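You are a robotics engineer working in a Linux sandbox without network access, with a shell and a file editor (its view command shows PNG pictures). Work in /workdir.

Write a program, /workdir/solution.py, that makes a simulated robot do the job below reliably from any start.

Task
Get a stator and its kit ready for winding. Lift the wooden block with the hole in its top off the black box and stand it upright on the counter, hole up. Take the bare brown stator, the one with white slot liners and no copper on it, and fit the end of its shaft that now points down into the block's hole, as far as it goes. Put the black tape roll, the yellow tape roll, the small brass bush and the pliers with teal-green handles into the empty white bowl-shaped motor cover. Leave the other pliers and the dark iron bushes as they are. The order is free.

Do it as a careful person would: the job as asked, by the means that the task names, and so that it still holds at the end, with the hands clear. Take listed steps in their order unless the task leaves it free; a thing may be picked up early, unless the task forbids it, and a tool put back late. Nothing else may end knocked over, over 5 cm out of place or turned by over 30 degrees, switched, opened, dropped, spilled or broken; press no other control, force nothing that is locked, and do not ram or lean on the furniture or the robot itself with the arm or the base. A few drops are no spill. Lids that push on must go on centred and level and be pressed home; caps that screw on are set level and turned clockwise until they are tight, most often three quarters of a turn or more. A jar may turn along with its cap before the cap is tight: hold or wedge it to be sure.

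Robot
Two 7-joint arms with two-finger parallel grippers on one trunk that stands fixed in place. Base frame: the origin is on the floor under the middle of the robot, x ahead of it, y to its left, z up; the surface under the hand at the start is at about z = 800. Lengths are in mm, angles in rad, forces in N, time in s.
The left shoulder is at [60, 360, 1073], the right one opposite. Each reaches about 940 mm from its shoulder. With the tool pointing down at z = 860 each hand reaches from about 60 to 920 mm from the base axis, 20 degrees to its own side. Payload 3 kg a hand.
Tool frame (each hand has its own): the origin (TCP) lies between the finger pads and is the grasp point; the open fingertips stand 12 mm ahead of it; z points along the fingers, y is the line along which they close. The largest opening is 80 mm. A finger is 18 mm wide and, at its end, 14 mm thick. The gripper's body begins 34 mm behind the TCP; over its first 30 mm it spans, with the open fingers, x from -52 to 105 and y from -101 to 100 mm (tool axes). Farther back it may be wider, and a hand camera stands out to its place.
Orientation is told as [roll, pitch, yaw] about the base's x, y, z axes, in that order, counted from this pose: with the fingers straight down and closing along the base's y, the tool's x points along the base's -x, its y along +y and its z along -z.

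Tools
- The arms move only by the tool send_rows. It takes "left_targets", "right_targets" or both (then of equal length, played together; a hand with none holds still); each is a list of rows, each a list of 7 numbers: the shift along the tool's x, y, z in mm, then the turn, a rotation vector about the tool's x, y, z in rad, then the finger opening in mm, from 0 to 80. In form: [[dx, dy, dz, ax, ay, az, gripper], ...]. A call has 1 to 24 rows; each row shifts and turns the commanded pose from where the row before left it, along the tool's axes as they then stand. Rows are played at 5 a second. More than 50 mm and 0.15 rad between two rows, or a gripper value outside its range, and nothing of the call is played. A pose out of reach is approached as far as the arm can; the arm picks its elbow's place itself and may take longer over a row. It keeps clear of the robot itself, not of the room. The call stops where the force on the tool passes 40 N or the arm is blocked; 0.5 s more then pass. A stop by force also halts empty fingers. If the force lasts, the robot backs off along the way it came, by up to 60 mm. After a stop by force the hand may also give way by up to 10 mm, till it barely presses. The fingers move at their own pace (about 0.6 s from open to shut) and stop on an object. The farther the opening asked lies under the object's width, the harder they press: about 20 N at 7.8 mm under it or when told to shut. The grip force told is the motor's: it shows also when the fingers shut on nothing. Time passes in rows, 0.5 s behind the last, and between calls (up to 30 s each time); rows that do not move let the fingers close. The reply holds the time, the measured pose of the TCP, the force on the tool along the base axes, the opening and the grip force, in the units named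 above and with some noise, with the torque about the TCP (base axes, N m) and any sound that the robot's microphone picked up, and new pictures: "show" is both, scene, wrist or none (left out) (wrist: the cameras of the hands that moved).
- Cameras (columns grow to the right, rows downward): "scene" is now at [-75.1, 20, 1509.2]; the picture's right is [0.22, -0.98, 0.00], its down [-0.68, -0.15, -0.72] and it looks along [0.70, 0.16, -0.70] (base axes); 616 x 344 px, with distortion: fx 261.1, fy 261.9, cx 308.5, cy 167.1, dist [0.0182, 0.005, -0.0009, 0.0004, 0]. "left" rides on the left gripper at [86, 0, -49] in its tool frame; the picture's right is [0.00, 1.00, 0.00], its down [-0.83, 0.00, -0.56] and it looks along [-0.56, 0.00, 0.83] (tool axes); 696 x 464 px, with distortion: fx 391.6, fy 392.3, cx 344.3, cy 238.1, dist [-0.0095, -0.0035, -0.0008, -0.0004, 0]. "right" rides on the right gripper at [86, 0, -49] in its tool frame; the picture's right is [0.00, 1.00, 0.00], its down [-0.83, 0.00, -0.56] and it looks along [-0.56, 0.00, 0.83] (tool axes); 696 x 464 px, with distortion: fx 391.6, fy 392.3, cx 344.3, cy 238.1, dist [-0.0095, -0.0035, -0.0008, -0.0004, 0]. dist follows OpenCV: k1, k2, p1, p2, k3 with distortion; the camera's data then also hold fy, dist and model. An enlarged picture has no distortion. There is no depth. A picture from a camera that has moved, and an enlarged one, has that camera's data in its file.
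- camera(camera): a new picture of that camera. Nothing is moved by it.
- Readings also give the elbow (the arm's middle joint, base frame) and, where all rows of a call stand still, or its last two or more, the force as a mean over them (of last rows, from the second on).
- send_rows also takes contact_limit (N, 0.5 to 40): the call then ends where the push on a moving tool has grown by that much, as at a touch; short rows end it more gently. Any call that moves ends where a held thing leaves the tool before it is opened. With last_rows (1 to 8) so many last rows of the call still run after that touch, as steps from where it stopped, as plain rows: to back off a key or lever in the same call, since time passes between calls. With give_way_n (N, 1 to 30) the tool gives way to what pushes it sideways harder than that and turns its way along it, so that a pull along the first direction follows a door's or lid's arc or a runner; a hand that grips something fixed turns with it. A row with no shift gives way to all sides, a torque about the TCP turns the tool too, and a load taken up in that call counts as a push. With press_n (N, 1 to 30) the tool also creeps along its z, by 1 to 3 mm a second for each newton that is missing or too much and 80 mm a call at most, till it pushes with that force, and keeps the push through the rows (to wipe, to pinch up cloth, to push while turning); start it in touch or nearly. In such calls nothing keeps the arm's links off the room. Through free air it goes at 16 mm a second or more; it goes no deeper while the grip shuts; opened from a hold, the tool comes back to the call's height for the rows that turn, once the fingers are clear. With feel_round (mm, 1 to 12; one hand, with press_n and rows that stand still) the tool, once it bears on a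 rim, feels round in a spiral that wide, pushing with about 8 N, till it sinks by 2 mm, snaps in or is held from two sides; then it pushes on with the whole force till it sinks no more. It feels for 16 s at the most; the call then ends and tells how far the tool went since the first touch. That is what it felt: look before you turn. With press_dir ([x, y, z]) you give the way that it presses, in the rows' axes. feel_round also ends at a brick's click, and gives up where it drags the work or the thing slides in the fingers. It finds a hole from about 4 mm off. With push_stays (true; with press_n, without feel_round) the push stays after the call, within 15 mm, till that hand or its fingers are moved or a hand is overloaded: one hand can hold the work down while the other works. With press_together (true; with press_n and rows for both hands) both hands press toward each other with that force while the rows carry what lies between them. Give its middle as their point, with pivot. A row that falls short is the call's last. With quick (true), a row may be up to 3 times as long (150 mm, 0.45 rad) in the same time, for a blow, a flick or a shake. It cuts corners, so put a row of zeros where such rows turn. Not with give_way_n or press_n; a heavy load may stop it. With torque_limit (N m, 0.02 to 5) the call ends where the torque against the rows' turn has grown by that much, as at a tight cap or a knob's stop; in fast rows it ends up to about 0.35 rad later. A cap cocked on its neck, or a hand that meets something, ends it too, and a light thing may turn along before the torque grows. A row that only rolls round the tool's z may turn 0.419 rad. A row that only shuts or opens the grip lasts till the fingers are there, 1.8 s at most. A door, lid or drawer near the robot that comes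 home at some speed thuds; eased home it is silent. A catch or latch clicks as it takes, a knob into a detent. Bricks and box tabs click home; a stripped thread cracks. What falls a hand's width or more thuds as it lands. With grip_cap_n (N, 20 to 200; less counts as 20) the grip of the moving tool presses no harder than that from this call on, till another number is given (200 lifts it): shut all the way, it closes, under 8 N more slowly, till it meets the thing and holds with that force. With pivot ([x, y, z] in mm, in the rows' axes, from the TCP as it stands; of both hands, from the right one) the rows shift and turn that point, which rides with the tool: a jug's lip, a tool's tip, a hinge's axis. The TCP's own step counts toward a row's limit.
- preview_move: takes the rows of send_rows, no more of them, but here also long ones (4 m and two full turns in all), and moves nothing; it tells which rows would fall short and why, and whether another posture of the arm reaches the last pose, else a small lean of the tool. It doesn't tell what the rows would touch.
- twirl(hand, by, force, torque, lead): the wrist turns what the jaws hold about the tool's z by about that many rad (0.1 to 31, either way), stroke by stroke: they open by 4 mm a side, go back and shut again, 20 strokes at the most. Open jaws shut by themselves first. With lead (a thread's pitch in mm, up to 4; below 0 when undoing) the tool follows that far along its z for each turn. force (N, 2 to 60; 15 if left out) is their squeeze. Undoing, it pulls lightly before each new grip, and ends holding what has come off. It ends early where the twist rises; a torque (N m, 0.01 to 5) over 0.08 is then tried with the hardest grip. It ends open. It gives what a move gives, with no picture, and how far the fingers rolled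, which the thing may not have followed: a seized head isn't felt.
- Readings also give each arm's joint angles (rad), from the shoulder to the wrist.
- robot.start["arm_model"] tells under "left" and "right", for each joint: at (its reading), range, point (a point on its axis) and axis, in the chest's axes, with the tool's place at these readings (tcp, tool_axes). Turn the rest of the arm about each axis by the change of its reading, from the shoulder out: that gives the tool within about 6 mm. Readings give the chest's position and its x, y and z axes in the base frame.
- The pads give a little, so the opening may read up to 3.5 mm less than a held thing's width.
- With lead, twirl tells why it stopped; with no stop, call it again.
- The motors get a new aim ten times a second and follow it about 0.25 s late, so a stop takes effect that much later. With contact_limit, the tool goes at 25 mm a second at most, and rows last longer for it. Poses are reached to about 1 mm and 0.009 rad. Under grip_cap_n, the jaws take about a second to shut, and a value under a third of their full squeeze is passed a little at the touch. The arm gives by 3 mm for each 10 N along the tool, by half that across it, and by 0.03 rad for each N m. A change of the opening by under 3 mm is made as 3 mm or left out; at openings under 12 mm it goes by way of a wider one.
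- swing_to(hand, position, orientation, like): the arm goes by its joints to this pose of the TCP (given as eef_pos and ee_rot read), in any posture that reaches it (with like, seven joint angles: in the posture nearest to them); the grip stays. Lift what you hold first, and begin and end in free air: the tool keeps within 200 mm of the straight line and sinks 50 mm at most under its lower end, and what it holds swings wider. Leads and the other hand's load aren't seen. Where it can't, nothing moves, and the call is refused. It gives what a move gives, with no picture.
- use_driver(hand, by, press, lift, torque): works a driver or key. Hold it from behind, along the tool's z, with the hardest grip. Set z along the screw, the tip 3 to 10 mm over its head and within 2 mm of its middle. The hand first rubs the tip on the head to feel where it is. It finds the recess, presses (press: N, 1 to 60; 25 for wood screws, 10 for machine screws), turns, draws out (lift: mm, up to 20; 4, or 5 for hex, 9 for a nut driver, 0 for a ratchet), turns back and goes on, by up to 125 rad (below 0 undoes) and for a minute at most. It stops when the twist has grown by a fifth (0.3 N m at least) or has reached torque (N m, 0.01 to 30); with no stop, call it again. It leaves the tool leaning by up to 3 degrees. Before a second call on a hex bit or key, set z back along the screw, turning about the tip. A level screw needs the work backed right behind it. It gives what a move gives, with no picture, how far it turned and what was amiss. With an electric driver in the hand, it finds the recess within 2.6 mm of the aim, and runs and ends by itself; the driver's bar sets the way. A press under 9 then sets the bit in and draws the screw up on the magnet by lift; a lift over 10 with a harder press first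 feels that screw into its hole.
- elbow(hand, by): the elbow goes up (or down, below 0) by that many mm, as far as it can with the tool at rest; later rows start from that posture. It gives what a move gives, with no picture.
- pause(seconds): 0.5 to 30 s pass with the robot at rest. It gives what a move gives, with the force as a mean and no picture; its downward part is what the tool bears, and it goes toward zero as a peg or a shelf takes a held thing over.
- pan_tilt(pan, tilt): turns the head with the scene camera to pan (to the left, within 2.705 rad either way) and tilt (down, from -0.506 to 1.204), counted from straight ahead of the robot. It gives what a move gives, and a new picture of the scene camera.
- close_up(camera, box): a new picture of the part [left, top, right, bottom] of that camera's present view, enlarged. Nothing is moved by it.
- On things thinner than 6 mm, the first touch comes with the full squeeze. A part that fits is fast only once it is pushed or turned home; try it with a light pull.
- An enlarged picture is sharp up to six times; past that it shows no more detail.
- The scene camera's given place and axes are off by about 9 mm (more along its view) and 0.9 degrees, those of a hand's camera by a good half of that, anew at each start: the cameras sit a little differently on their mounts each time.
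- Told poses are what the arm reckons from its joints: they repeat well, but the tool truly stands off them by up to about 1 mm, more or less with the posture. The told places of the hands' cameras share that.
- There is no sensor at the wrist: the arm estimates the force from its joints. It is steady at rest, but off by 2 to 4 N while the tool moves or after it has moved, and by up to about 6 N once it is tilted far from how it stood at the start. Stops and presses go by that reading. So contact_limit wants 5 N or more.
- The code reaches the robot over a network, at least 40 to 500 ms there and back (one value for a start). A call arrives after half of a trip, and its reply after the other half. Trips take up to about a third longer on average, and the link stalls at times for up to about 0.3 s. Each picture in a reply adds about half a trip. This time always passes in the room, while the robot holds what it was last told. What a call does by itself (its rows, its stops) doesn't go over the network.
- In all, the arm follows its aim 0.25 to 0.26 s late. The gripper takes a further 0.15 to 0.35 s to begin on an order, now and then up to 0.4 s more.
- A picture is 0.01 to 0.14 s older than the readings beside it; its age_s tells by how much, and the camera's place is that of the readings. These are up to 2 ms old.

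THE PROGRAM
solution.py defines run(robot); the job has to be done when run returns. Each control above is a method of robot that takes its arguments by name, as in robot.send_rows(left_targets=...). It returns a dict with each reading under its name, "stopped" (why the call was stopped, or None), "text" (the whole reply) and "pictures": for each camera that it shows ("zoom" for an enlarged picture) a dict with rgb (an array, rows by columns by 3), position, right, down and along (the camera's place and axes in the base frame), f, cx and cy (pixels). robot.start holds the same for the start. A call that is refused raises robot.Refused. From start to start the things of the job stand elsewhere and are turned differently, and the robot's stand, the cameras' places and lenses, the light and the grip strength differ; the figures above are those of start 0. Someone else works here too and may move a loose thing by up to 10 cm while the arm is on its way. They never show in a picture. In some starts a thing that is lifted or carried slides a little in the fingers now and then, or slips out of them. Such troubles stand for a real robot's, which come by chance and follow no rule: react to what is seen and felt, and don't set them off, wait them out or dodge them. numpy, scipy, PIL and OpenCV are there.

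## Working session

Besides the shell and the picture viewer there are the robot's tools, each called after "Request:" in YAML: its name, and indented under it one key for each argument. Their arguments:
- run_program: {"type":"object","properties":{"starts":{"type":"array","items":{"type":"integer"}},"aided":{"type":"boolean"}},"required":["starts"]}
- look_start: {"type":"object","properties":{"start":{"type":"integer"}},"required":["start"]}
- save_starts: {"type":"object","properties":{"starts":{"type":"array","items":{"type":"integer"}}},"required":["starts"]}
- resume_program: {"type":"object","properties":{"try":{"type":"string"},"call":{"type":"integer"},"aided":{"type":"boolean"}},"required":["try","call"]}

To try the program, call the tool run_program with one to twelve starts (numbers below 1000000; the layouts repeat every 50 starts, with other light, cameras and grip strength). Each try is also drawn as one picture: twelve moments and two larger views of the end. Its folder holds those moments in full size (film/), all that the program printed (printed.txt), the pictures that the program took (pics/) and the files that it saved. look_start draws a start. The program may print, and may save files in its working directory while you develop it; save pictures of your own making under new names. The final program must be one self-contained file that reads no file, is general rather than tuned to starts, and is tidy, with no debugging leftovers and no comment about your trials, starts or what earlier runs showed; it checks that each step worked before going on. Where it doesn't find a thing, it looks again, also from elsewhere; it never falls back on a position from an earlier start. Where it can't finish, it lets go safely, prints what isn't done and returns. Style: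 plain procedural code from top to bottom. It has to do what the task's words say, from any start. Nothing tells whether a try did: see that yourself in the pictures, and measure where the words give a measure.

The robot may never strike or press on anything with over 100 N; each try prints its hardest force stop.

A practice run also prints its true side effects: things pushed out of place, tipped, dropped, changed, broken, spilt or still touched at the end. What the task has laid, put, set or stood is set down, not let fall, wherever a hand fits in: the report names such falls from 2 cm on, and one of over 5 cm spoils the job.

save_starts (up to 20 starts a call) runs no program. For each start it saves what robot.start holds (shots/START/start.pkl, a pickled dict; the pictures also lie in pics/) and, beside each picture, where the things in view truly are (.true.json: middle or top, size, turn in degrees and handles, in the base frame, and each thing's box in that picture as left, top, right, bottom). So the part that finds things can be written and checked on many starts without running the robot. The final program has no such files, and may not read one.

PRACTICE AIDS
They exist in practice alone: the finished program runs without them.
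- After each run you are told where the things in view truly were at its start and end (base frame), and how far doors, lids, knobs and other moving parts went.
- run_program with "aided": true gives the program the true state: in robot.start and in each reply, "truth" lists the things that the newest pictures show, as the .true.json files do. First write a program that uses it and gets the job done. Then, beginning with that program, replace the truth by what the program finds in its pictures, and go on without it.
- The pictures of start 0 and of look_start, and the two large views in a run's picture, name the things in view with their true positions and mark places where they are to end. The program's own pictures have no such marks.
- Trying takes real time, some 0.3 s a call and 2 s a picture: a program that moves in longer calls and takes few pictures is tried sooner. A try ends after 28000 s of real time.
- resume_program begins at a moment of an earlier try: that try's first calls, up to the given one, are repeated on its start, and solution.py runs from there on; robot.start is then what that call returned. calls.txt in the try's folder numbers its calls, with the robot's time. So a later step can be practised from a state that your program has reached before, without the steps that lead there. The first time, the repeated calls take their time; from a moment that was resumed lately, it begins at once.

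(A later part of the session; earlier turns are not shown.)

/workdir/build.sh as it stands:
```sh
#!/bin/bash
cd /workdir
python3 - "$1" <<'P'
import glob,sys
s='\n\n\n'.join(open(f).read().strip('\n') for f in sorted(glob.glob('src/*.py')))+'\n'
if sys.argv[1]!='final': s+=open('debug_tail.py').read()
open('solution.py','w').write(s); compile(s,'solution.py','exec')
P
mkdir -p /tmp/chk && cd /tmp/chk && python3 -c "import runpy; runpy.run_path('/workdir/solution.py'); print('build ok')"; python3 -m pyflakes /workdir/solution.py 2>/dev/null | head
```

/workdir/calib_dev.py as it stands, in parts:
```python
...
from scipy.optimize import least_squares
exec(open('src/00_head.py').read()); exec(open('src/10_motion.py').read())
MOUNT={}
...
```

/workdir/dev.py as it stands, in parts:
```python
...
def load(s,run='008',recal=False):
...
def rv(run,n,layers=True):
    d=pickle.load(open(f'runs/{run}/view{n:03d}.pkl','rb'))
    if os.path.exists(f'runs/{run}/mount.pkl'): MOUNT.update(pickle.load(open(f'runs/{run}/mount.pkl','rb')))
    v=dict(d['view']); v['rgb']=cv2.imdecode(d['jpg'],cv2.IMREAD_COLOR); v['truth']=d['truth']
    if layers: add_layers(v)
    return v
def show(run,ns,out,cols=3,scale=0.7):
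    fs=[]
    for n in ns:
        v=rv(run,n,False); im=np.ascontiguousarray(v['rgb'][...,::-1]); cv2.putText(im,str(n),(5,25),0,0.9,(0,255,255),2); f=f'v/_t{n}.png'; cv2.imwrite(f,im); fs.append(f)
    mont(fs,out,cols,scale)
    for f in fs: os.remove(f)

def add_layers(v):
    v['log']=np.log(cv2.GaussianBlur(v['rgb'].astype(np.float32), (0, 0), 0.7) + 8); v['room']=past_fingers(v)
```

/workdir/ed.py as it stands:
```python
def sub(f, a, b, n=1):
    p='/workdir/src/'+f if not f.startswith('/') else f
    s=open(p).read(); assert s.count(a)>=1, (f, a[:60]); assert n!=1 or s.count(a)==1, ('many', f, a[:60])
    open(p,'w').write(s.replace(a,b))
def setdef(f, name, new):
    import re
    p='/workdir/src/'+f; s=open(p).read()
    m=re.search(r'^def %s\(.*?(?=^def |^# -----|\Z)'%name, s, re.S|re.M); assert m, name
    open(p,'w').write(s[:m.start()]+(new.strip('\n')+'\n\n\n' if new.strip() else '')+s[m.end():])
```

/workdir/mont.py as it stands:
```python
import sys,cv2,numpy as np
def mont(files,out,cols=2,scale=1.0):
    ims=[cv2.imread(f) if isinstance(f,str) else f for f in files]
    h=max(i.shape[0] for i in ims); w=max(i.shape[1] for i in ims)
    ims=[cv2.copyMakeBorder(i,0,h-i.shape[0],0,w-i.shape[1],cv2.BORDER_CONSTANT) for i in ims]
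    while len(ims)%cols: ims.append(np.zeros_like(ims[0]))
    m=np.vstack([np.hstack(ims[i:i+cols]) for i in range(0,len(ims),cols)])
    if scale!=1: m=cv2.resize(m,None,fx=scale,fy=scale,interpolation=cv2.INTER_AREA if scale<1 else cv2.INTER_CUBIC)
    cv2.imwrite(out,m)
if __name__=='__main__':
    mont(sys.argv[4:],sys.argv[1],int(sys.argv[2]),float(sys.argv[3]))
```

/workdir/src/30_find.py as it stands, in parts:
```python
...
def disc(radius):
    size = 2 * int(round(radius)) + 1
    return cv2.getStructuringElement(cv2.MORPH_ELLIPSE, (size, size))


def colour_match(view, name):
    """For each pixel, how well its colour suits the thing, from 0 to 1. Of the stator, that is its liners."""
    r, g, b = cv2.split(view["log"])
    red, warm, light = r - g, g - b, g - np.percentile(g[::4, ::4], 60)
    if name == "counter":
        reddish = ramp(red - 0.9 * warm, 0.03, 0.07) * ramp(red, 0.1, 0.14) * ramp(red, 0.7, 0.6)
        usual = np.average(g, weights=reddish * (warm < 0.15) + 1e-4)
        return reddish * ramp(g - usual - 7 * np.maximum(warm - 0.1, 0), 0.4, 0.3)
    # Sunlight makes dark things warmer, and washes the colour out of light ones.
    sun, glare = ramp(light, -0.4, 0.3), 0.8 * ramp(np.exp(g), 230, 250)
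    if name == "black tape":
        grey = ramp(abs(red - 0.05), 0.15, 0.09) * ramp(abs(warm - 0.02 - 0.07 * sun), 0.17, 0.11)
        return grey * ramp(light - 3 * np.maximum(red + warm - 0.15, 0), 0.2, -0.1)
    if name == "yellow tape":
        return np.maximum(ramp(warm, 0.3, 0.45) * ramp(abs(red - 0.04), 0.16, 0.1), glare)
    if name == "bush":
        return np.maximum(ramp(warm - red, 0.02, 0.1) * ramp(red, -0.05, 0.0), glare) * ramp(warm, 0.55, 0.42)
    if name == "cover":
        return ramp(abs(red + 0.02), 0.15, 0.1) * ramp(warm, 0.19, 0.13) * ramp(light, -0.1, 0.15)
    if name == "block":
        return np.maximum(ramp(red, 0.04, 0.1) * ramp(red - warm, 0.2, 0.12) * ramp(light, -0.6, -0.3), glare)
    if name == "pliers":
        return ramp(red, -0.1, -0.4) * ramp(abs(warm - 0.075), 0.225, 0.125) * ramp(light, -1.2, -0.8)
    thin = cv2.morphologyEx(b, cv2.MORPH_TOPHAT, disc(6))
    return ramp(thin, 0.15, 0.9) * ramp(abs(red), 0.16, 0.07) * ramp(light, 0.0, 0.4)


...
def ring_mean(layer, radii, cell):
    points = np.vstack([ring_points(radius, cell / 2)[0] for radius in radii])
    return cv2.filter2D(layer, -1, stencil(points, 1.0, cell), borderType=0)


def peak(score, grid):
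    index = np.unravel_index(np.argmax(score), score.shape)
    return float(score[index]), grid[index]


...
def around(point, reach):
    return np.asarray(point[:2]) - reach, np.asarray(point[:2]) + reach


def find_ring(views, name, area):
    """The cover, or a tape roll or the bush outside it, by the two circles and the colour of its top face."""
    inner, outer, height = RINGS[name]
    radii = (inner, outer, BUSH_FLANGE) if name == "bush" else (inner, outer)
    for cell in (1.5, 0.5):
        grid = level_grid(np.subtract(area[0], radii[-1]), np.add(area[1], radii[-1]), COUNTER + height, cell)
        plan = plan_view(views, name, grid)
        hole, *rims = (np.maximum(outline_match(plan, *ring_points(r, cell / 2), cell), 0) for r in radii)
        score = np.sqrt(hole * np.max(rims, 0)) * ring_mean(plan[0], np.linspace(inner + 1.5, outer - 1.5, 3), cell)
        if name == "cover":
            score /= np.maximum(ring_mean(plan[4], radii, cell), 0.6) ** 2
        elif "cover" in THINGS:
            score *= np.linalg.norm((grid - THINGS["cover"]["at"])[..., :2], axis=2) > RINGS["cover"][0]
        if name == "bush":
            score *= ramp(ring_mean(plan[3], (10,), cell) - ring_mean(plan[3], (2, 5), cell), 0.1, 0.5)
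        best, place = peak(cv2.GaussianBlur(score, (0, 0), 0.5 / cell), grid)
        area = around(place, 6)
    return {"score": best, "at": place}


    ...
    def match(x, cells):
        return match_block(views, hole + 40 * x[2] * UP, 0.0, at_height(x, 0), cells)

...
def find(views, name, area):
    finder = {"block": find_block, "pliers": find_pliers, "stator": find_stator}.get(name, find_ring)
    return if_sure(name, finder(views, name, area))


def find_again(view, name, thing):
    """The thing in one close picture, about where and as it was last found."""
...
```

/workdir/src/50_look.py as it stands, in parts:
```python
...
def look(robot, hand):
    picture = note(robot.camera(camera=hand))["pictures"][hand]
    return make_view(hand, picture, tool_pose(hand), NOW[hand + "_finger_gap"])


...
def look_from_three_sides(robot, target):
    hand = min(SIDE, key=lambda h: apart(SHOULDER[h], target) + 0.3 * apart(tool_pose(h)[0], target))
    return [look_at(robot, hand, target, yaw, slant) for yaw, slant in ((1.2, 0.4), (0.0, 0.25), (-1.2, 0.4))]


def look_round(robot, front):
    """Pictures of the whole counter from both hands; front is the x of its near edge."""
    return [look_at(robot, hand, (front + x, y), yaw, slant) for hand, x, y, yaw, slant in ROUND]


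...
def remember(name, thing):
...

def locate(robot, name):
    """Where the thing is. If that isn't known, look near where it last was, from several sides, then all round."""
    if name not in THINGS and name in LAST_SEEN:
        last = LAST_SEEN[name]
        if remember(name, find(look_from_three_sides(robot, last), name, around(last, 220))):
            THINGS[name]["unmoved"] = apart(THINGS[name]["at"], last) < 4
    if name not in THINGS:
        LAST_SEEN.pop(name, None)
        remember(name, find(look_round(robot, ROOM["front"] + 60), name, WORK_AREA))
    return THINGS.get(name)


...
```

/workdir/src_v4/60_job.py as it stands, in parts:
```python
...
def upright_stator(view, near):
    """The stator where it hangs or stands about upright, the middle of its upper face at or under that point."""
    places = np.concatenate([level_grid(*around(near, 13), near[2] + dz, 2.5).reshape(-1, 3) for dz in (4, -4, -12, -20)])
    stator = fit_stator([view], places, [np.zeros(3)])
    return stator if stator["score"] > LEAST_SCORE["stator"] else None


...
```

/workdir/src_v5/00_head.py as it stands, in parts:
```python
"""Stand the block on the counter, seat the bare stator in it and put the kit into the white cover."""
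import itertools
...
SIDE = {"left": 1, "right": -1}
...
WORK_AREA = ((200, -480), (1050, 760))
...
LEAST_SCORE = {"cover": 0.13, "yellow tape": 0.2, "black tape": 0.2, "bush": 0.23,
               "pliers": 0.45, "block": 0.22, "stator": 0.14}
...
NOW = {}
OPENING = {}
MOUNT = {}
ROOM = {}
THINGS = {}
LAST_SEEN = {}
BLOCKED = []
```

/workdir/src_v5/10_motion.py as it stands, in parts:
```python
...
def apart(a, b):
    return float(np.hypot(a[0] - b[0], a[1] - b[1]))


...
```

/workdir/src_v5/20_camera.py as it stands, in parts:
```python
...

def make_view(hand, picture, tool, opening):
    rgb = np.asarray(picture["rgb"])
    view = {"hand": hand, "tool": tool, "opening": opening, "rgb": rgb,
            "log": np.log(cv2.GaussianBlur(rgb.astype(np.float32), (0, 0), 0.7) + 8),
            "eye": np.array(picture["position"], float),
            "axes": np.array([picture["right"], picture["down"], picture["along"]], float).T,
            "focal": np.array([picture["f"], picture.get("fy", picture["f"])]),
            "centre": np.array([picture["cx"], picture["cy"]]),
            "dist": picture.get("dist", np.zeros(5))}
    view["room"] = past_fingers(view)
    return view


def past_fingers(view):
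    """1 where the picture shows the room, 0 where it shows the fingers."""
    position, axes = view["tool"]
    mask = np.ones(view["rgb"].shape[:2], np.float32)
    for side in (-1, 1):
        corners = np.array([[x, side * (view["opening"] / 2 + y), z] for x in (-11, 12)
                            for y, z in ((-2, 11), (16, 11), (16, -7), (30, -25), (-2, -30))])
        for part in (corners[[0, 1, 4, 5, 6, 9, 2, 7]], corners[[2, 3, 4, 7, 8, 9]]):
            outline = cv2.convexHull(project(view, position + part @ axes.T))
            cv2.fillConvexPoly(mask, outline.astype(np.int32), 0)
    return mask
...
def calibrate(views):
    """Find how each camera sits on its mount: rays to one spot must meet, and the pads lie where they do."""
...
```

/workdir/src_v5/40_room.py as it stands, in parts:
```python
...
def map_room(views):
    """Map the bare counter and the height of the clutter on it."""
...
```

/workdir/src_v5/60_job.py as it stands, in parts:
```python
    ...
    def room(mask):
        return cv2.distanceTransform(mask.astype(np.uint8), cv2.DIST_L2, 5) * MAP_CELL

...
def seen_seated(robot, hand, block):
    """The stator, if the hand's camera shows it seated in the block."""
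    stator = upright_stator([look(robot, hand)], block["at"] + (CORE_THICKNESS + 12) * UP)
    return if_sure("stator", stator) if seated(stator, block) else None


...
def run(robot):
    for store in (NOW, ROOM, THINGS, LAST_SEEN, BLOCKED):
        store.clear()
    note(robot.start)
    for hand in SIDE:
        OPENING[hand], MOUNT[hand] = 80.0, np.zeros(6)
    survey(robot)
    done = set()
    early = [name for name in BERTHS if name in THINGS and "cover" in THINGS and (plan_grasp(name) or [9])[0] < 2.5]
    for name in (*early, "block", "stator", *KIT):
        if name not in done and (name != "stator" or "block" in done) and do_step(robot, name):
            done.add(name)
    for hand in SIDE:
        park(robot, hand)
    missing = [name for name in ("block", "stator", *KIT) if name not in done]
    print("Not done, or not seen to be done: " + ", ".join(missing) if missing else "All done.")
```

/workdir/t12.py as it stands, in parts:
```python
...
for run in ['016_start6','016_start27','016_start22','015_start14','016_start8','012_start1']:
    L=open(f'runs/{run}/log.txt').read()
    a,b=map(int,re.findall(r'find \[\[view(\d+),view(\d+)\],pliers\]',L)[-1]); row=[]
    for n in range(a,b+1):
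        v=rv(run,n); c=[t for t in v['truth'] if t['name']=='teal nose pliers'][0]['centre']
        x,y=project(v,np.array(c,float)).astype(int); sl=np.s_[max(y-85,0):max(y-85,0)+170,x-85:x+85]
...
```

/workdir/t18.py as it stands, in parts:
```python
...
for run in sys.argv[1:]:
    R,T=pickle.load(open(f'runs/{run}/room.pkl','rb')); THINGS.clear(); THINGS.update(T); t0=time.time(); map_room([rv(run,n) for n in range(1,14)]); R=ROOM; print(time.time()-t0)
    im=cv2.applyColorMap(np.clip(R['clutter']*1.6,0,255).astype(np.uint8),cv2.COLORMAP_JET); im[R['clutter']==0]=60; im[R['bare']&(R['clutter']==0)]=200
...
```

```bash
cd /workdir && cat > t20.py <<'P'
exec(open('dev.py').read())
for run in ('023_start107','023_start103'):
    out={'left':[],'right':[]}
    for f in sorted(glob.glob(f'runs/{run}/view*.pkl'))[::(4 if '107' in run else 1)]:
        v=rv(run,int(f[-7:-4])); m=cv2.erode(1-v['room'],np.ones((25,25)))>0.5; L=v['log'][m]
        out[v['hand']].append([np.median(L[:,0]-L[:,1]),np.median(L[:,1]-L[:,2])])
    for h in out: a=np.array(out[h]); print(run,h,len(a),'min',a.min(0),'med',np.median(a,0),'max',a.max(0))
R=pickle.load(open('v/cast.pkl','rb')); S=[];N=[]
for run,o in R:
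    for n in (4,10):
        v=rv(run,n); g=v['rgb'][...,1].astype(np.float32)
        lap=cv2.Laplacian(g,-1); grain=np.median(np.abs(lap))/0.6745/4.47
        e1=np.hypot(*np.gradient(cv2.GaussianBlur(g,(0,0),0.7))); e2=np.hypot(*np.gradient(cv2.GaussianBlur(g,(0,0),2.5)))
        S.append([np.median(g),(v['rgb'].max(2)>250).mean(),grain,np.percentile(e1,99)/np.percentile(e2,99)]); N.append((run,n))
S=np.array(S)
for j,k in enumerate(('median','clipped','grain','sharp')):
    o=np.argsort(S[:,j]); print(k,np.percentile(S[:,j],[0,2,10,50,90,98,100]),N[o[0]],N[o[-1]])
P
python3 t20.py; cat t15.py | head -40
```

```text
023_start107 left 44 min [0.3  0.18] med [0.36 0.19] max [0.4  0.22]
023_start107 right 26 min [-0.01  0.01] med [0.02 0.02] max [0.05 0.04]
023_start103 left 37 min [-0.04 -0.04] med [-0.01 -0.01] max [0.04 0.03]
023_start103 right 18 min [-0.01 -0.01] med [0. 0.] max [0.02 0.01]
median [ 55.    66.68  76.7   88.    97.   112.6  129.  ] ('023_start109', 10) ('022_start61', 4)
clipped [0.   0.   0.   0.03 0.07 0.16 0.22] ('016_start6', 10) ('023_start107', 10)
grain [0.66 0.66 0.66 1.   1.66 1.99 1.99] ('020_start0', 10) ('017_start37', 4)
sharp [1.93 1.99 2.1  2.31 2.57 2.7  2.79] ('020_start8', 10) ('023_start108', 4)
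# true and best false scores of the rings over the whole counter, in the survey's views
exec(open('dev.py').read())
TN={'black tape': 'insulating tape roll', 'yellow tape': 'yellow tape roll', 'bush': 'brass shaft bush','cover':'spare cover','block':'wooden stator stand'}
pk=peak
for run in sys.argv[1:]:
    run,_,rng=run.partition(':'); a,b=map(int,rng.split('-')) if rng else (1,13)
    V=[rv(run,n) for n in range(a,b+1)]; T={t['name']:t.get('centre',t.get('top')) for v in V for t in v['truth']}
    out=[]
    for name,tn in TN.items():
        f=find_block if name=='block' else find_ring
        if tn not in T: continue
        peak=pk; t=f(V,name,around(T[tn],10))
        peak=lambda s,g: pk(s*(np.hypot(g[...,0]-T[tn][0],g[...,1]-T[tn][1])>(60 if name in('cover','block') else 25)),g)
        w=f(V,name,WORK_AREA)
        out.append('%s %.2f/%.0f false %.2f@%d,%d'%(name[:5],t['score'],apart(t['at'],T[tn]),w['score'],*w['at'][:2]))
    print(run[4:],' | '.join(out),flush=True)
```

```bash
cd /workdir && python3 - <<'P'
from ed import *
setdef('20_camera.py','make_view','''def make_view(hand, picture, tool, opening):
    view = {"hand": hand, "tool": tool, "opening": opening, "rgb": np.asarray(picture["rgb"]),
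            "eye": np.array(picture["position"], float),
            "axes": np.array([picture["right"], picture["down"], picture["along"]], float).T,
            "focal": np.array([picture["f"], picture.get("fy", picture["f"])]),
            "centre": np.array([picture["cx"], picture["cy"]]),
            "dist": picture.get("dist", np.zeros(5))}
    view["room"] = past_fingers(view)
    view["log"] = np.log(cv2.GaussianBlur(true_colours(view), (0, 0), 0.7) + 8)
    return view


def true_colours(view):
    """The picture without the camera's colour cast, which its first picture shows on the grey fingers."""
    raw = view["rgb"].astype(np.float32)
    if view["hand"] not in GAINS:
        fingers = raw[cv2.erode(1 - view["room"], np.ones((25, 25))) > 0] + 1
        fingers = fingers[fingers.max(1) <= max(245, np.percentile(fingers.max(1), 10))]
        cast = np.median(fingers / fingers.mean(1, keepdims=True), 0)
        GAINS[view["hand"]] = cast.max() / cast
    rgb = raw * GAINS[view["hand"]]
    return np.where(raw > 250, rgb.max(2, keepdims=True), rgb)
''')
sub('00_head.py','MOUNT = {}\n','MOUNT = {}\nGAINS = {}\n')
sub('60_job.py','(NOW, ROOM, THINGS, LAST_SEEN, BLOCKED)','(NOW, GAINS, ROOM, THINGS, LAST_SEEN, BLOCKED)')
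setdef('50_look.py','locate','''def locate(robot, name):
    """Where the thing is. If that isn't known, look near where it last was, from several sides, then all round."""
    if name not in THINGS:
        last = LAST_SEEN.pop(name, None)
        thing = last is not None and find(look_from_three_sides(robot, last), name, around(last, 220))
        thing = remember(name, thing or find(look_round(robot, ROOM["front"] + 60), name, WORK_AREA))
        if thing and last is not None:
            thing["unmoved"] = apart(thing["at"], last) < 4
    return THINGS.get(name)
''')
s=open('dev.py').read()
s=s[:s.index('def add_layers')]+'''def add_layers(v):
    v['room']=past_fingers(v); v['log']=np.log(cv2.GaussianBlur(true_colours(v), (0, 0), 0.7) + 8)
'''
open('dev.py','w').write(s)
P
./build.sh; cat > t21.py <<'P'
# replay every logged find of a run on degraded pictures
exec(open('dev.py').read())
import re
from multiprocessing import Pool
TN={'black tape': 'insulating tape roll', 'yellow tape': 'yellow tape roll', 'bush': 'brass shaft bush','cover':'spare cover','block':'wooden stator stand','stator':'bare stator','pliers':'teal nose pliers'}
DEG={'none':{}, 'red':dict(g=(1.3,.92,.75)),'blue':dict(g=(.75,.98,1.35)),'green':dict(g=(.9,1.15,.9)),'dark':dict(g=(.5,)*3),'bright':dict(g=(1.45,)*3),'blur':dict(b=1.6),'noise':dict(n=7)}
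def degrade(rgb,d,rng):
    x=rgb.astype(np.float32)
    if 'b' in d: x=cv2.GaussianBlur(x,(0,0),d['b'])
    x=x*np.array(d.get('g',(1,1,1)))+rng.normal(size=x.shape)*d.get('n',0)
    return np.clip(x,0,255).astype(np.uint8)
def one(a):
    run,k=a; rng=np.random.default_rng(0); GAINS.clear(); THINGS.clear(); cache={}
    def V(n):
        if n not in cache:
            v=rv(run,n,False); v['rgb']=degrade(v['rgb'],DEG[k],rng); add_layers(v); cache[n]=v
        return cache[n]
    S=[V(n) for n in range(1,14)]; m0=dict(MOUNT); MOUNT.update(left=np.zeros(6),right=np.zeros(6)); calibrate(S)
    out=['cal %.1f'%max(np.abs((MOUNT[h]-m0[h])*[1,1,1,300,300,300]).max() for h in SIDE)]; MOUNT.update(m0)
    least=dict(LEAST_SCORE); ref=pickle.load(open(f'runs/{run}/room.pkl','rb'))
    def rep(name,t,at): 
        bad=t['score']<least[name] or apart(t.get('at',[0,0]),at)>4
        return '%s%.2f%s'%(name[:3],t['score'],'!(%.0f)'%apart(t.get('at',[0,0]),at) if bad else '')
    globals()['if_sure']=lambda n,t:t
    for name in least:
        t=find(S,name,WORK_AREA); tr={t['name']:t.get('centre',t.get('top')) for v in S for t in v['truth']}[TN[name]]
        out.append(rep(name,t,ref[1][name]['at'] if name in ref[1] else tr))
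        if t['score']>least[name]: remember(name,t)
    map_room(S); out.append('bare %.2f clut %.2f |'%(ROOM['bare'].sum()/ref[0]['bare'].sum(),ROOM['clutter'].sum()/ref[0]['clutter'].sum()))
    for l in open(f'runs/{run}/log.txt'):
        m=re.match(r'\d+ (find|find_again|upright_stator) \[\[?view(\d+)\]?,([a-z ]+|\[.*?\])\] -> \{score=\S+ at=(\[.*?\])',l)
        if not m: continue
        f,n,name,at=m.groups(); at=np.array(eval(at)); v=V(int(n))
        if f=='upright_stator': out.append(rep('stator',upright_stator([v],np.array(eval(name))),at))
        elif f=='find': out.append(rep(name,find([v],name,around(at,110 if name in('cover','block') else 30)),at))
        elif name in ('pliers','block','stator') and name in THINGS and apart(THINGS[name]['at'],at)<9: out.append(rep(name,find_again(v,name,THINGS[name]),at))
    print(run[4:],k,' '.join(out),flush=True)
with Pool(2) as p: p.map(one,[(r,k) for r in sys.argv[1].split(',') for k in (sys.argv[2].split(',') if len(sys.argv)>2 else DEG)],1)
P
time OMP_NUM_THREADS=1 python3 t21.py 023_start107 none;  time OMP_NUM_THREADS=1 python3 t21.py 023_start100
```

```text
build ok
start107 none cal 0.0 cov0.39 yel0.70 bla0.43 bus0.58 pli0.91!(48) blo0.55 sta0.33 bare 0.80 clut 1.39 | blo0.52 blo0.47 blo0.57 sta0.34 sta0.33 blo0.28 sta0.28 sta0.32 sta0.40 yel0.67 yel0.61 cov0.18 cov0.40 bus0.60 bus0.59 bus0.58
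start100 none cal 0.0 cov0.40 yel0.72 bla0.43 bus0.57 pli0.90 blo0.58 sta0.33 bare 1.05 clut 0.98 | yel0.65 yel0.58 cov0.31 cov0.44 bla0.48 bla0.37 cov0.21 cov0.43 bus0.59 bus0.55 cov0.36 cov0.43 blo0.52 blo0.48 blo0.59 sta0.35 sta0.38 blo0.30 sta0.28 sta0.32 sta0.39 pli0.86 pli0.85 cov0.18
start100 red cal 0.1 cov0.40 yel0.72 bla0.42 bus0.57 pli0.91 blo0.59 sta0.34 bare 1.03 clut 1.00 | yel0.65 yel0.58 cov0.31 cov0.43 bla0.48 bla0.37 cov0.20 cov0.42 bus0.59 bus0.55 cov0.36 cov0.43 blo0.51 blo0.48 blo0.58 sta0.35 sta0.38 blo0.32 sta0.29 sta0.33 sta0.40 pli0.87 pli0.85 cov0.17
start100 blue cal 0.1 cov0.40 yel0.72 bla0.43 bus0.57 pli0.91 blo0.59 sta0.34 bare 1.02 clut 1.01 | yel0.65 yel0.58 cov0.31 cov0.42 bla0.48 bla0.37 cov0.20 cov0.42 bus0.57 bus0.49 cov0.35 cov0.42 blo0.51 blo0.48 blo0.58 sta0.35 sta0.38 blo0.32 sta0.29 sta0.33 sta0.40 pli0.87 pli0.86 cov0.17
start100 green cal 0.1 cov0.40 yel0.72 bla0.43 bus0.57 pli0.91 blo0.58 sta0.33 bare 1.03 clut 1.00 | yel0.65 yel0.58 cov0.31 cov0.43 bla0.48 bla0.37 cov0.20 cov0.42 bus0.59 bus0.56 cov0.36 cov0.43 blo0.52 blo0.48 blo0.59 sta0.35 sta0.38 blo0.30 sta0.29 sta0.33 sta0.40 pli0.87 pli0.86 cov0.17
start100 dark cal 0.1 cov0.39 yel0.73 bla0.43 bus0.57 pli0.89 blo0.58 sta0.32 bare 1.05 clut 0.95 | yel0.65 yel0.58 cov0.31 cov0.43 bla0.48 bla0.37 cov0.20 cov0.42 bus0.59 bus0.50 cov0.36 cov0.43 blo0.53 blo0.48 blo0.60 sta0.33 sta0.37 blo0.31 sta0.27 sta0.31 sta0.38 pli0.85 pli0.84 cov0.17
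start100 bright cal 0.2 cov0.25 yel0.69 bla0.43 bus0.57 pli0.91 blo0.58 sta0.33 bare 1.01 clut 0.94 | yel0.63 yel0.57 cov0.17 cov0.18 bla0.48 bla0.37 cov0.12!(0) cov0.24 bus0.55 bus0.47 cov0.17 cov0.10!(15) blo0.51 blo0.48 blo0.58 sta0.21 sta0.33 blo0.32 sta0.10!(6) sta0.25 sta0.38 pli0.87 pli0.86 cov0.06!(1)
start100 blur cal 0.1 cov0.50 yel0.77 bla0.47 bus0.59 pli0.87 blo0.65 sta0.20 bare 1.05 clut 0.92 | yel0.78 yel0.71 cov0.39 cov0.54 bla0.54 bla0.42 cov0.26 cov0.54 bus0.71 bus0.66 cov0.42 cov0.54 blo0.58 blo0.54 blo0.67 sta0.17 sta0.29 blo0.35 sta0.11!(3) sta0.25 sta0.28 pli0.86 pli0.85 cov0.22
start100 noise cal 0.1 cov0.38 yel0.71 bla0.35 bus0.52 pli0.90 blo0.56 sta0.33 bare 1.05 clut 1.04 | yel0.64 yel0.58 cov0.30 cov0.42 bla0.44 bla0.32 cov0.20 cov0.41 bus0.58 bus0.53 cov0.35 cov0.42 blo0.49 blo0.46 blo0.57 sta0.35 sta0.38 blo0.30 sta0.29 sta0.33 sta0.40 pli0.88 pli0.87 cov0.17
real	0m44.099s
user	0m42.436s
sys	0m3.431s

real	3m13.738s
user	5m42.680s
sys	0m12.819s
```

```bash
cd /workdir && python3 - <<'P'
import pickle,re,glob
R=pickle.load(open('v/cast.pkl','rb'))
A=sorted([(round(float(o[h]['w'][2]),2),r,h) for r,o in R for h in o])
for w,r,h in A[:3]+A[-6:]:
    L=open(f'runs/{r}/log.txt').read()
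    print(w,r,h,' '.join(m or 'None' for m in re.findall(r'find \[\[view\d+\],cover\] -> (?:\{score=(\S+)|None)',L)), '| held', ' '.join(re.findall(r'upright_stator \[\[view\d+\],.*?-> \{score=(\S+)',L)))
P
grep -E "cover\] ->|upright_stator \[\[view[0-9]+\]" runs/023_start100/log.txt | cut -c1-80
cat > t22.py <<'P'
exec(open('dev.py').read())
fs=[]
for n in map(int,sys.argv[3:]):
    v=rv(sys.argv[1],n,False); im=np.clip(v['rgb'][...,::-1]*float(sys.argv[2]),0,255).astype(np.uint8); cv2.putText(im,str(n),(5,25),0,0.9,(0,255,255),2); f=f'v/_t{n}.png'; cv2.imwrite(f,im); fs.append(f)
mont(fs,'v/s.png',3,0.55)
P
```

```text
4.15 023_start109 left 0.21 0.36 0.23 0.44 0.24 0.48 0.27 0.44 | held 0.33 0.37 0.40
4.27 014_start21 left 0.32 0.34 | held 
4.32 016_start27 left None 0.40 0.38 0.19 0.45 0.29 0.46 0.26 0.38 | held 
4.65 020_start8 left  | held 0.29 0.30 0.40
4.66 017_start31 left 0.36 0.54 0.29 0.48 0.36 0.57 0.32 0.41 | held 0.25 0.27 0.39
4.69 020_start2 left  | held 0.28 0.30 0.40
4.77 018_start39 left 0.22 0.31 0.24 0.39 0.22 0.30 | held 
4.8 020_start30 right  | held 
4.81 022_start61 right  | held 0.21 0.27 0.36
41 find [[view1,view13],cover] -> {score=0.40 at=[640.5,70.0,863.0]} TRUE [640.0
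91 find [[view16],cover] -> {score=0.31 at=[639.5,69.5,863.0]} TRUE [640.0, 70.0
105 find [[view17],cover] -> {score=0.43 at=[641.5,69.5,863.0]} TRUE [640.0, 69.
127 find [[view20],cover] -> {score=0.21 at=[640.0,69.0,863.0]} TRUE [640.0, 69.
143 find [[view21],cover] -> {score=0.42 at=[643.5,69.5,863.0]} TRUE [643.0, 69.
162 find [[view24],cover] -> {score=0.36 at=[642.5,71.0,863.0]} TRUE [643.0, 69.
176 find [[view25],cover] -> {score=0.43 at=[643.0,68.5,863.0]} TRUE [643.0, 69.
229 upright_stator [[view31],[431.0,-84.6,1001.2]] -> {score=0.28 at=[431.7,-83.
239 upright_stator [[view32],[453.8,-227.2,932.5]] -> {score=0.32 at=[454.4,-227
243 upright_stator [[view33],[453.8,-227.2,932.5]] -> {score=0.39 at=[454.9,-227
273 find [[view36],cover] -> {score=0.17 at=[643.0,70.0,863.0]} TRUE [643.0, 69.
288 find [[view37],cover] -> None TRUE [641.0, 69.0, 807.0] -92.0 None
301 find [[view38,view40],cover] -> {score=0.38 at=[641.5,69.0,863.0]} TRUE [641
```

```bash
cd /workdir && python3 t22.py 023_start100 1.45 20 25 36 37 31 17
```

```text
(no output)
```

View /workdir/v/s.png

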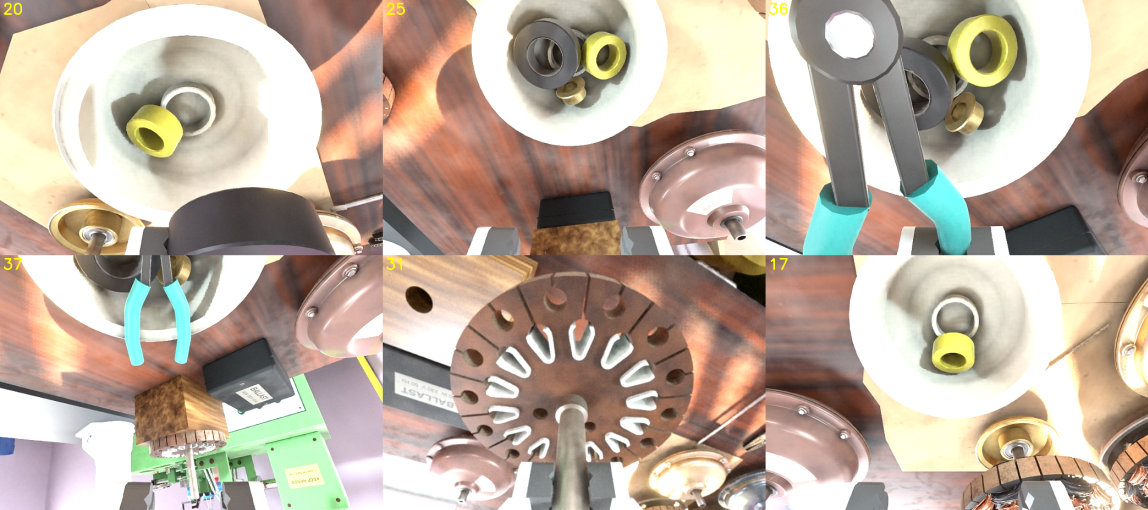

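```bash
cd /workdir && python3 - <<'P'
from ed import *
s=open('src/30_find.py').read()
if 'washes out' not in s:
    sub('30_find.py','''        score = np.sqrt(hole * np.max(rims, 0)) * ring_mean(plan[0], np.linspace(inner + 1.5, outer - 1.5, 3), cell)
        if name == "cover":
            score /=''','''        score = np.sqrt(np.max(rims, 0)) * ring_mean(plan[0], np.linspace(inner + 1.5, outer - 1.5, 3), cell)
        if name == "cover":
            # Its inner edge is white on white, and washes out where the picture is bright.
            hole += 0.3 * np.abs(ring_mean(np.float32(plan[3] > 1), (inner - 2,), cell))
            score /=''')
    sub('30_find.py','''        best, place = peak(cv2.GaussianBlur(score, (0, 0), 0.5 / cell), grid)''','''        best, place = peak(cv2.GaussianBlur(score * np.sqrt(hole), (0, 0), 0.5 / cell), grid)''')
    sub('30_find.py','cv2.MORPH_TOPHAT, disc(6))','cv2.MORPH_TOPHAT, disc(10))')
P
./build.sh; time OMP_NUM_THREADS=1 python3 t21.py 023_start100,023_start108 none,bright,blur
```

```text
build ok
start100 none cal 0.0 cov0.40 yel0.72 bla0.43 bus0.57 pli0.90 blo0.58 sta0.35 bare 1.05 clut 0.98 | yel0.65 yel0.58 cov0.32 cov0.44 bla0.48 bla0.37 cov0.23 cov0.46 bus0.59 bus0.55 cov0.38 cov0.47 blo0.52 blo0.48 blo0.59 sta0.36 sta0.44 blo0.30 sta0.38 sta0.40 sta0.44 pli0.86 pli0.85 cov0.18
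start100 bright cal 0.2 cov0.32 yel0.69 bla0.43 bus0.57 pli0.91 blo0.58 sta0.38 bare 1.01 clut 0.94 | yel0.63 yel0.57 cov0.26 cov0.39 bla0.48 bla0.37 cov0.21 cov0.39 bus0.55 bus0.47 cov0.36 cov0.40 blo0.51 blo0.48 blo0.58 sta0.24 sta0.41 blo0.32 sta0.29 sta0.36 sta0.44 pli0.87 pli0.86 cov0.19
start100 blur cal 0.1 cov0.50 yel0.77 bla0.47 bus0.59 pli0.87 blo0.65 sta0.30 bare 1.05 clut 0.92 | yel0.78 yel0.71 cov0.40 cov0.54 bla0.54 bla0.42 cov0.28 cov0.56 bus0.71 bus0.66 cov0.44 cov0.56 blo0.58 blo0.54 blo0.67 sta0.24 sta0.38 blo0.35 sta0.32 sta0.33 sta0.39 pli0.86 pli0.85 cov0.23
start108 none cal 0.1 cov0.41 yel0.73 bla0.41 bus0.60 pli0.90 blo0.57 sta0.32 bare 1.03 clut 1.00 | yel0.66 yel0.62 cov0.20 cov0.40 bla0.44 bla0.37 cov0.26 cov0.50 bus0.60 bus0.56 cov0.42 cov0.55 blo0.53 blo0.48 blo0.54 sta0.38 sta0.44 blo0.37 sta0.39 sta0.40 blo0.32 sta0.39 sta0.40 sta0.42 pli0.76 pli0.74 cov0.34 cov0.41
start108 bright cal 0.1 cov0.39 yel0.71 bla0.41 bus0.61 pli0.91 blo0.56 sta0.33 bare 0.99 clut 0.97 | yel0.66 yel0.62 cov0.22 cov0.49 bla0.44 bla0.37 cov0.27 cov0.55 bus0.60 bus0.57 cov0.47 cov0.58 blo0.53 blo0.48 blo0.53 sta0.38 sta0.43 blo0.39 sta0.35 sta0.37 blo0.33 sta0.36 sta0.34 sta0.41 pli0.78 pli0.75 cov0.41 cov0.42
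start108 blur cal 0.2 cov0.52 yel0.77 bla0.47 bus0.61 pli0.84 blo0.67 sta0.27 bare 1.03 clut 0.96 | yel0.77 yel0.72 cov0.25 cov0.55 bla0.50 bla0.42 cov0.32 cov0.62 bus0.66 bus0.63 cov0.50 cov0.66 blo0.63 blo0.57 blo0.63 sta0.36 sta0.41 blo0.42 sta0.33 sta0.33 blo0.36 sta0.33 sta0.32 sta0.38 pli0.75 pli0.73 cov0.43 cov0.50
real	2m56.538s
user	5m0.487s
sys	0m12.167s
```

```bash
cd /workdir && cat > t23.py <<'P'
exec(open('dev.py').read())
from multiprocessing import Pool
TN={'cover':'spare cover','black tape': 'insulating tape roll', 'yellow tape': 'yellow tape roll', 'bush': 'brass shaft bush','stator':'bare stator'}
pk=peak
def one(run):
    global peak
    GAINS.clear(); V=[rv(run,n) for n in range(1,14)]; T={t['name']:t.get('centre',t.get('top')) for v in V for t in v['truth']}
    out=[]; THINGS.clear()
    for name,tn in TN.items():
        f=find_stator if name=='stator' else find_ring
        peak=pk; t=f(V,name,WORK_AREA if name=='stator' else around(T[tn],10))
        peak=lambda s,g: pk(s*(np.hypot(g[...,0]-T[tn][0],g[...,1]-T[tn][1])>(70 if name in('cover','stator') else 25)),g)
        w=f(V,name,WORK_AREA); THINGS[name]=t
        out.append('%s %.2f/%.0f f%.2f'%(name[:3],t['score'],apart(t['at'],T[tn]),w['score']))
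    print(run[4:],' | '.join(out),t['at'][2].round(1),t['axis'],GAINS['left'],GAINS['right'],flush=True)
with Pool(2) as p: p.map(one,sys.argv[1:],1)
P
time OMP_NUM_THREADS=1 python3 t23.py 023_start107 022_start61 020_start30 018_start39 023_start109 014_start1 023_start104 023_start108 017_start37 016_start27
```

```text
start107 cov 0.42/1 f0.14 | bla 0.43/0 f0.09 | yel 0.70/1 f0.07 | bus 0.58/0 f0.06 | sta 0.35/6 f0.03 855.2 [-0.01 -0.52  0.86] [1.   1.46 1.81] [1.   1.03 1.07]
start61 cov 0.34/1 f0.12 | bla 0.43/0 f0.10 | yel 0.57/0 f0.07 | bus 0.54/0 f0.13 | sta 0.36/6 f0.04 854.9 [ 0.   -0.51  0.86] [1.   1.03 1.04] [1. 1. 1.]
start30 cov 0.39/2 f0.17 | bla 0.43/1 f0.10 | yel 0.72/0 f0.06 | bus 0.63/0 f0.04 | sta 0.34/7 f0.03 856.0 [-0.01 -0.51  0.86] [1.   1.01 1.01] [1.08 1.06 1.  ]
start39 cov 0.37/2 f0.13 | bla 0.45/1 f0.10 | yel 0.72/1 f0.06 | bus 0.61/2 f0.04 | sta 0.36/7 f0.03 856.2 [-0.01 -0.52  0.86] [1.   1.02 1.02] [1.01 1.   1.03]
start109 cov 0.40/0 f0.06 | bla 0.42/1 f0.09 | yel 0.72/0 f0.04 | bus 0.58/0 f0.05 | sta 0.34/7 f0.02 855.1 [-0.   -0.52  0.86] [1.03 1.03 1.  ] [1.01 1.   1.  ]
start1 cov 0.46/2 f0.10 | bla 0.45/0 f0.11 | yel 0.74/2 f0.06 | bus 0.62/2 f0.04 | sta 0.34/7 f0.03 856.6 [-0.01 -0.52  0.86] [1.23 1.1  1.  ] [1.11 1.03 1.  ]
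start104 cov 0.43/0 f0.08 | bla 0.44/0 f0.09 | yel 0.74/0 f0.06 | bus 0.54/1 f0.05 | sta 0.35/6 f0.02 856.5 [-0.   -0.52  0.86] [1.   1.08 1.12] [1.02 1.02 1.  ]
start108 cov 0.41/2 f0.08 | bla 0.41/2 f0.07 | yel 0.73/2 f0.05 | bus 0.60/2 f0.03 | sta 0.32/7 f0.05 856.1 [-0.   -0.52  0.86] [1.06 1.04 1.  ] [1.05 1.02 1.  ]
start37 cov 0.36/2 f0.08 | bla 0.39/1 f0.10 | yel 0.59/1 f0.05 | bus 0.48/2 f0.04 | sta 0.35/5 f0.02 854.5 [ 0.   -0.51  0.86] [1.   1.01 1.  ] [1.   1.   1.01]
start27 cov 0.41/1 f0.09 | bla 0.43/0 f0.07 | yel 0.72/1 f0.05 | bus 0.63/1 f0.05 | sta 0.35/6 f0.02 856.4 [-0.01 -0.51  0.86] [1.02 1.01 1.  ] [1.   1.   1.02]
real	2m31.312s
user	4m32.723s
sys	0m22.552s
```

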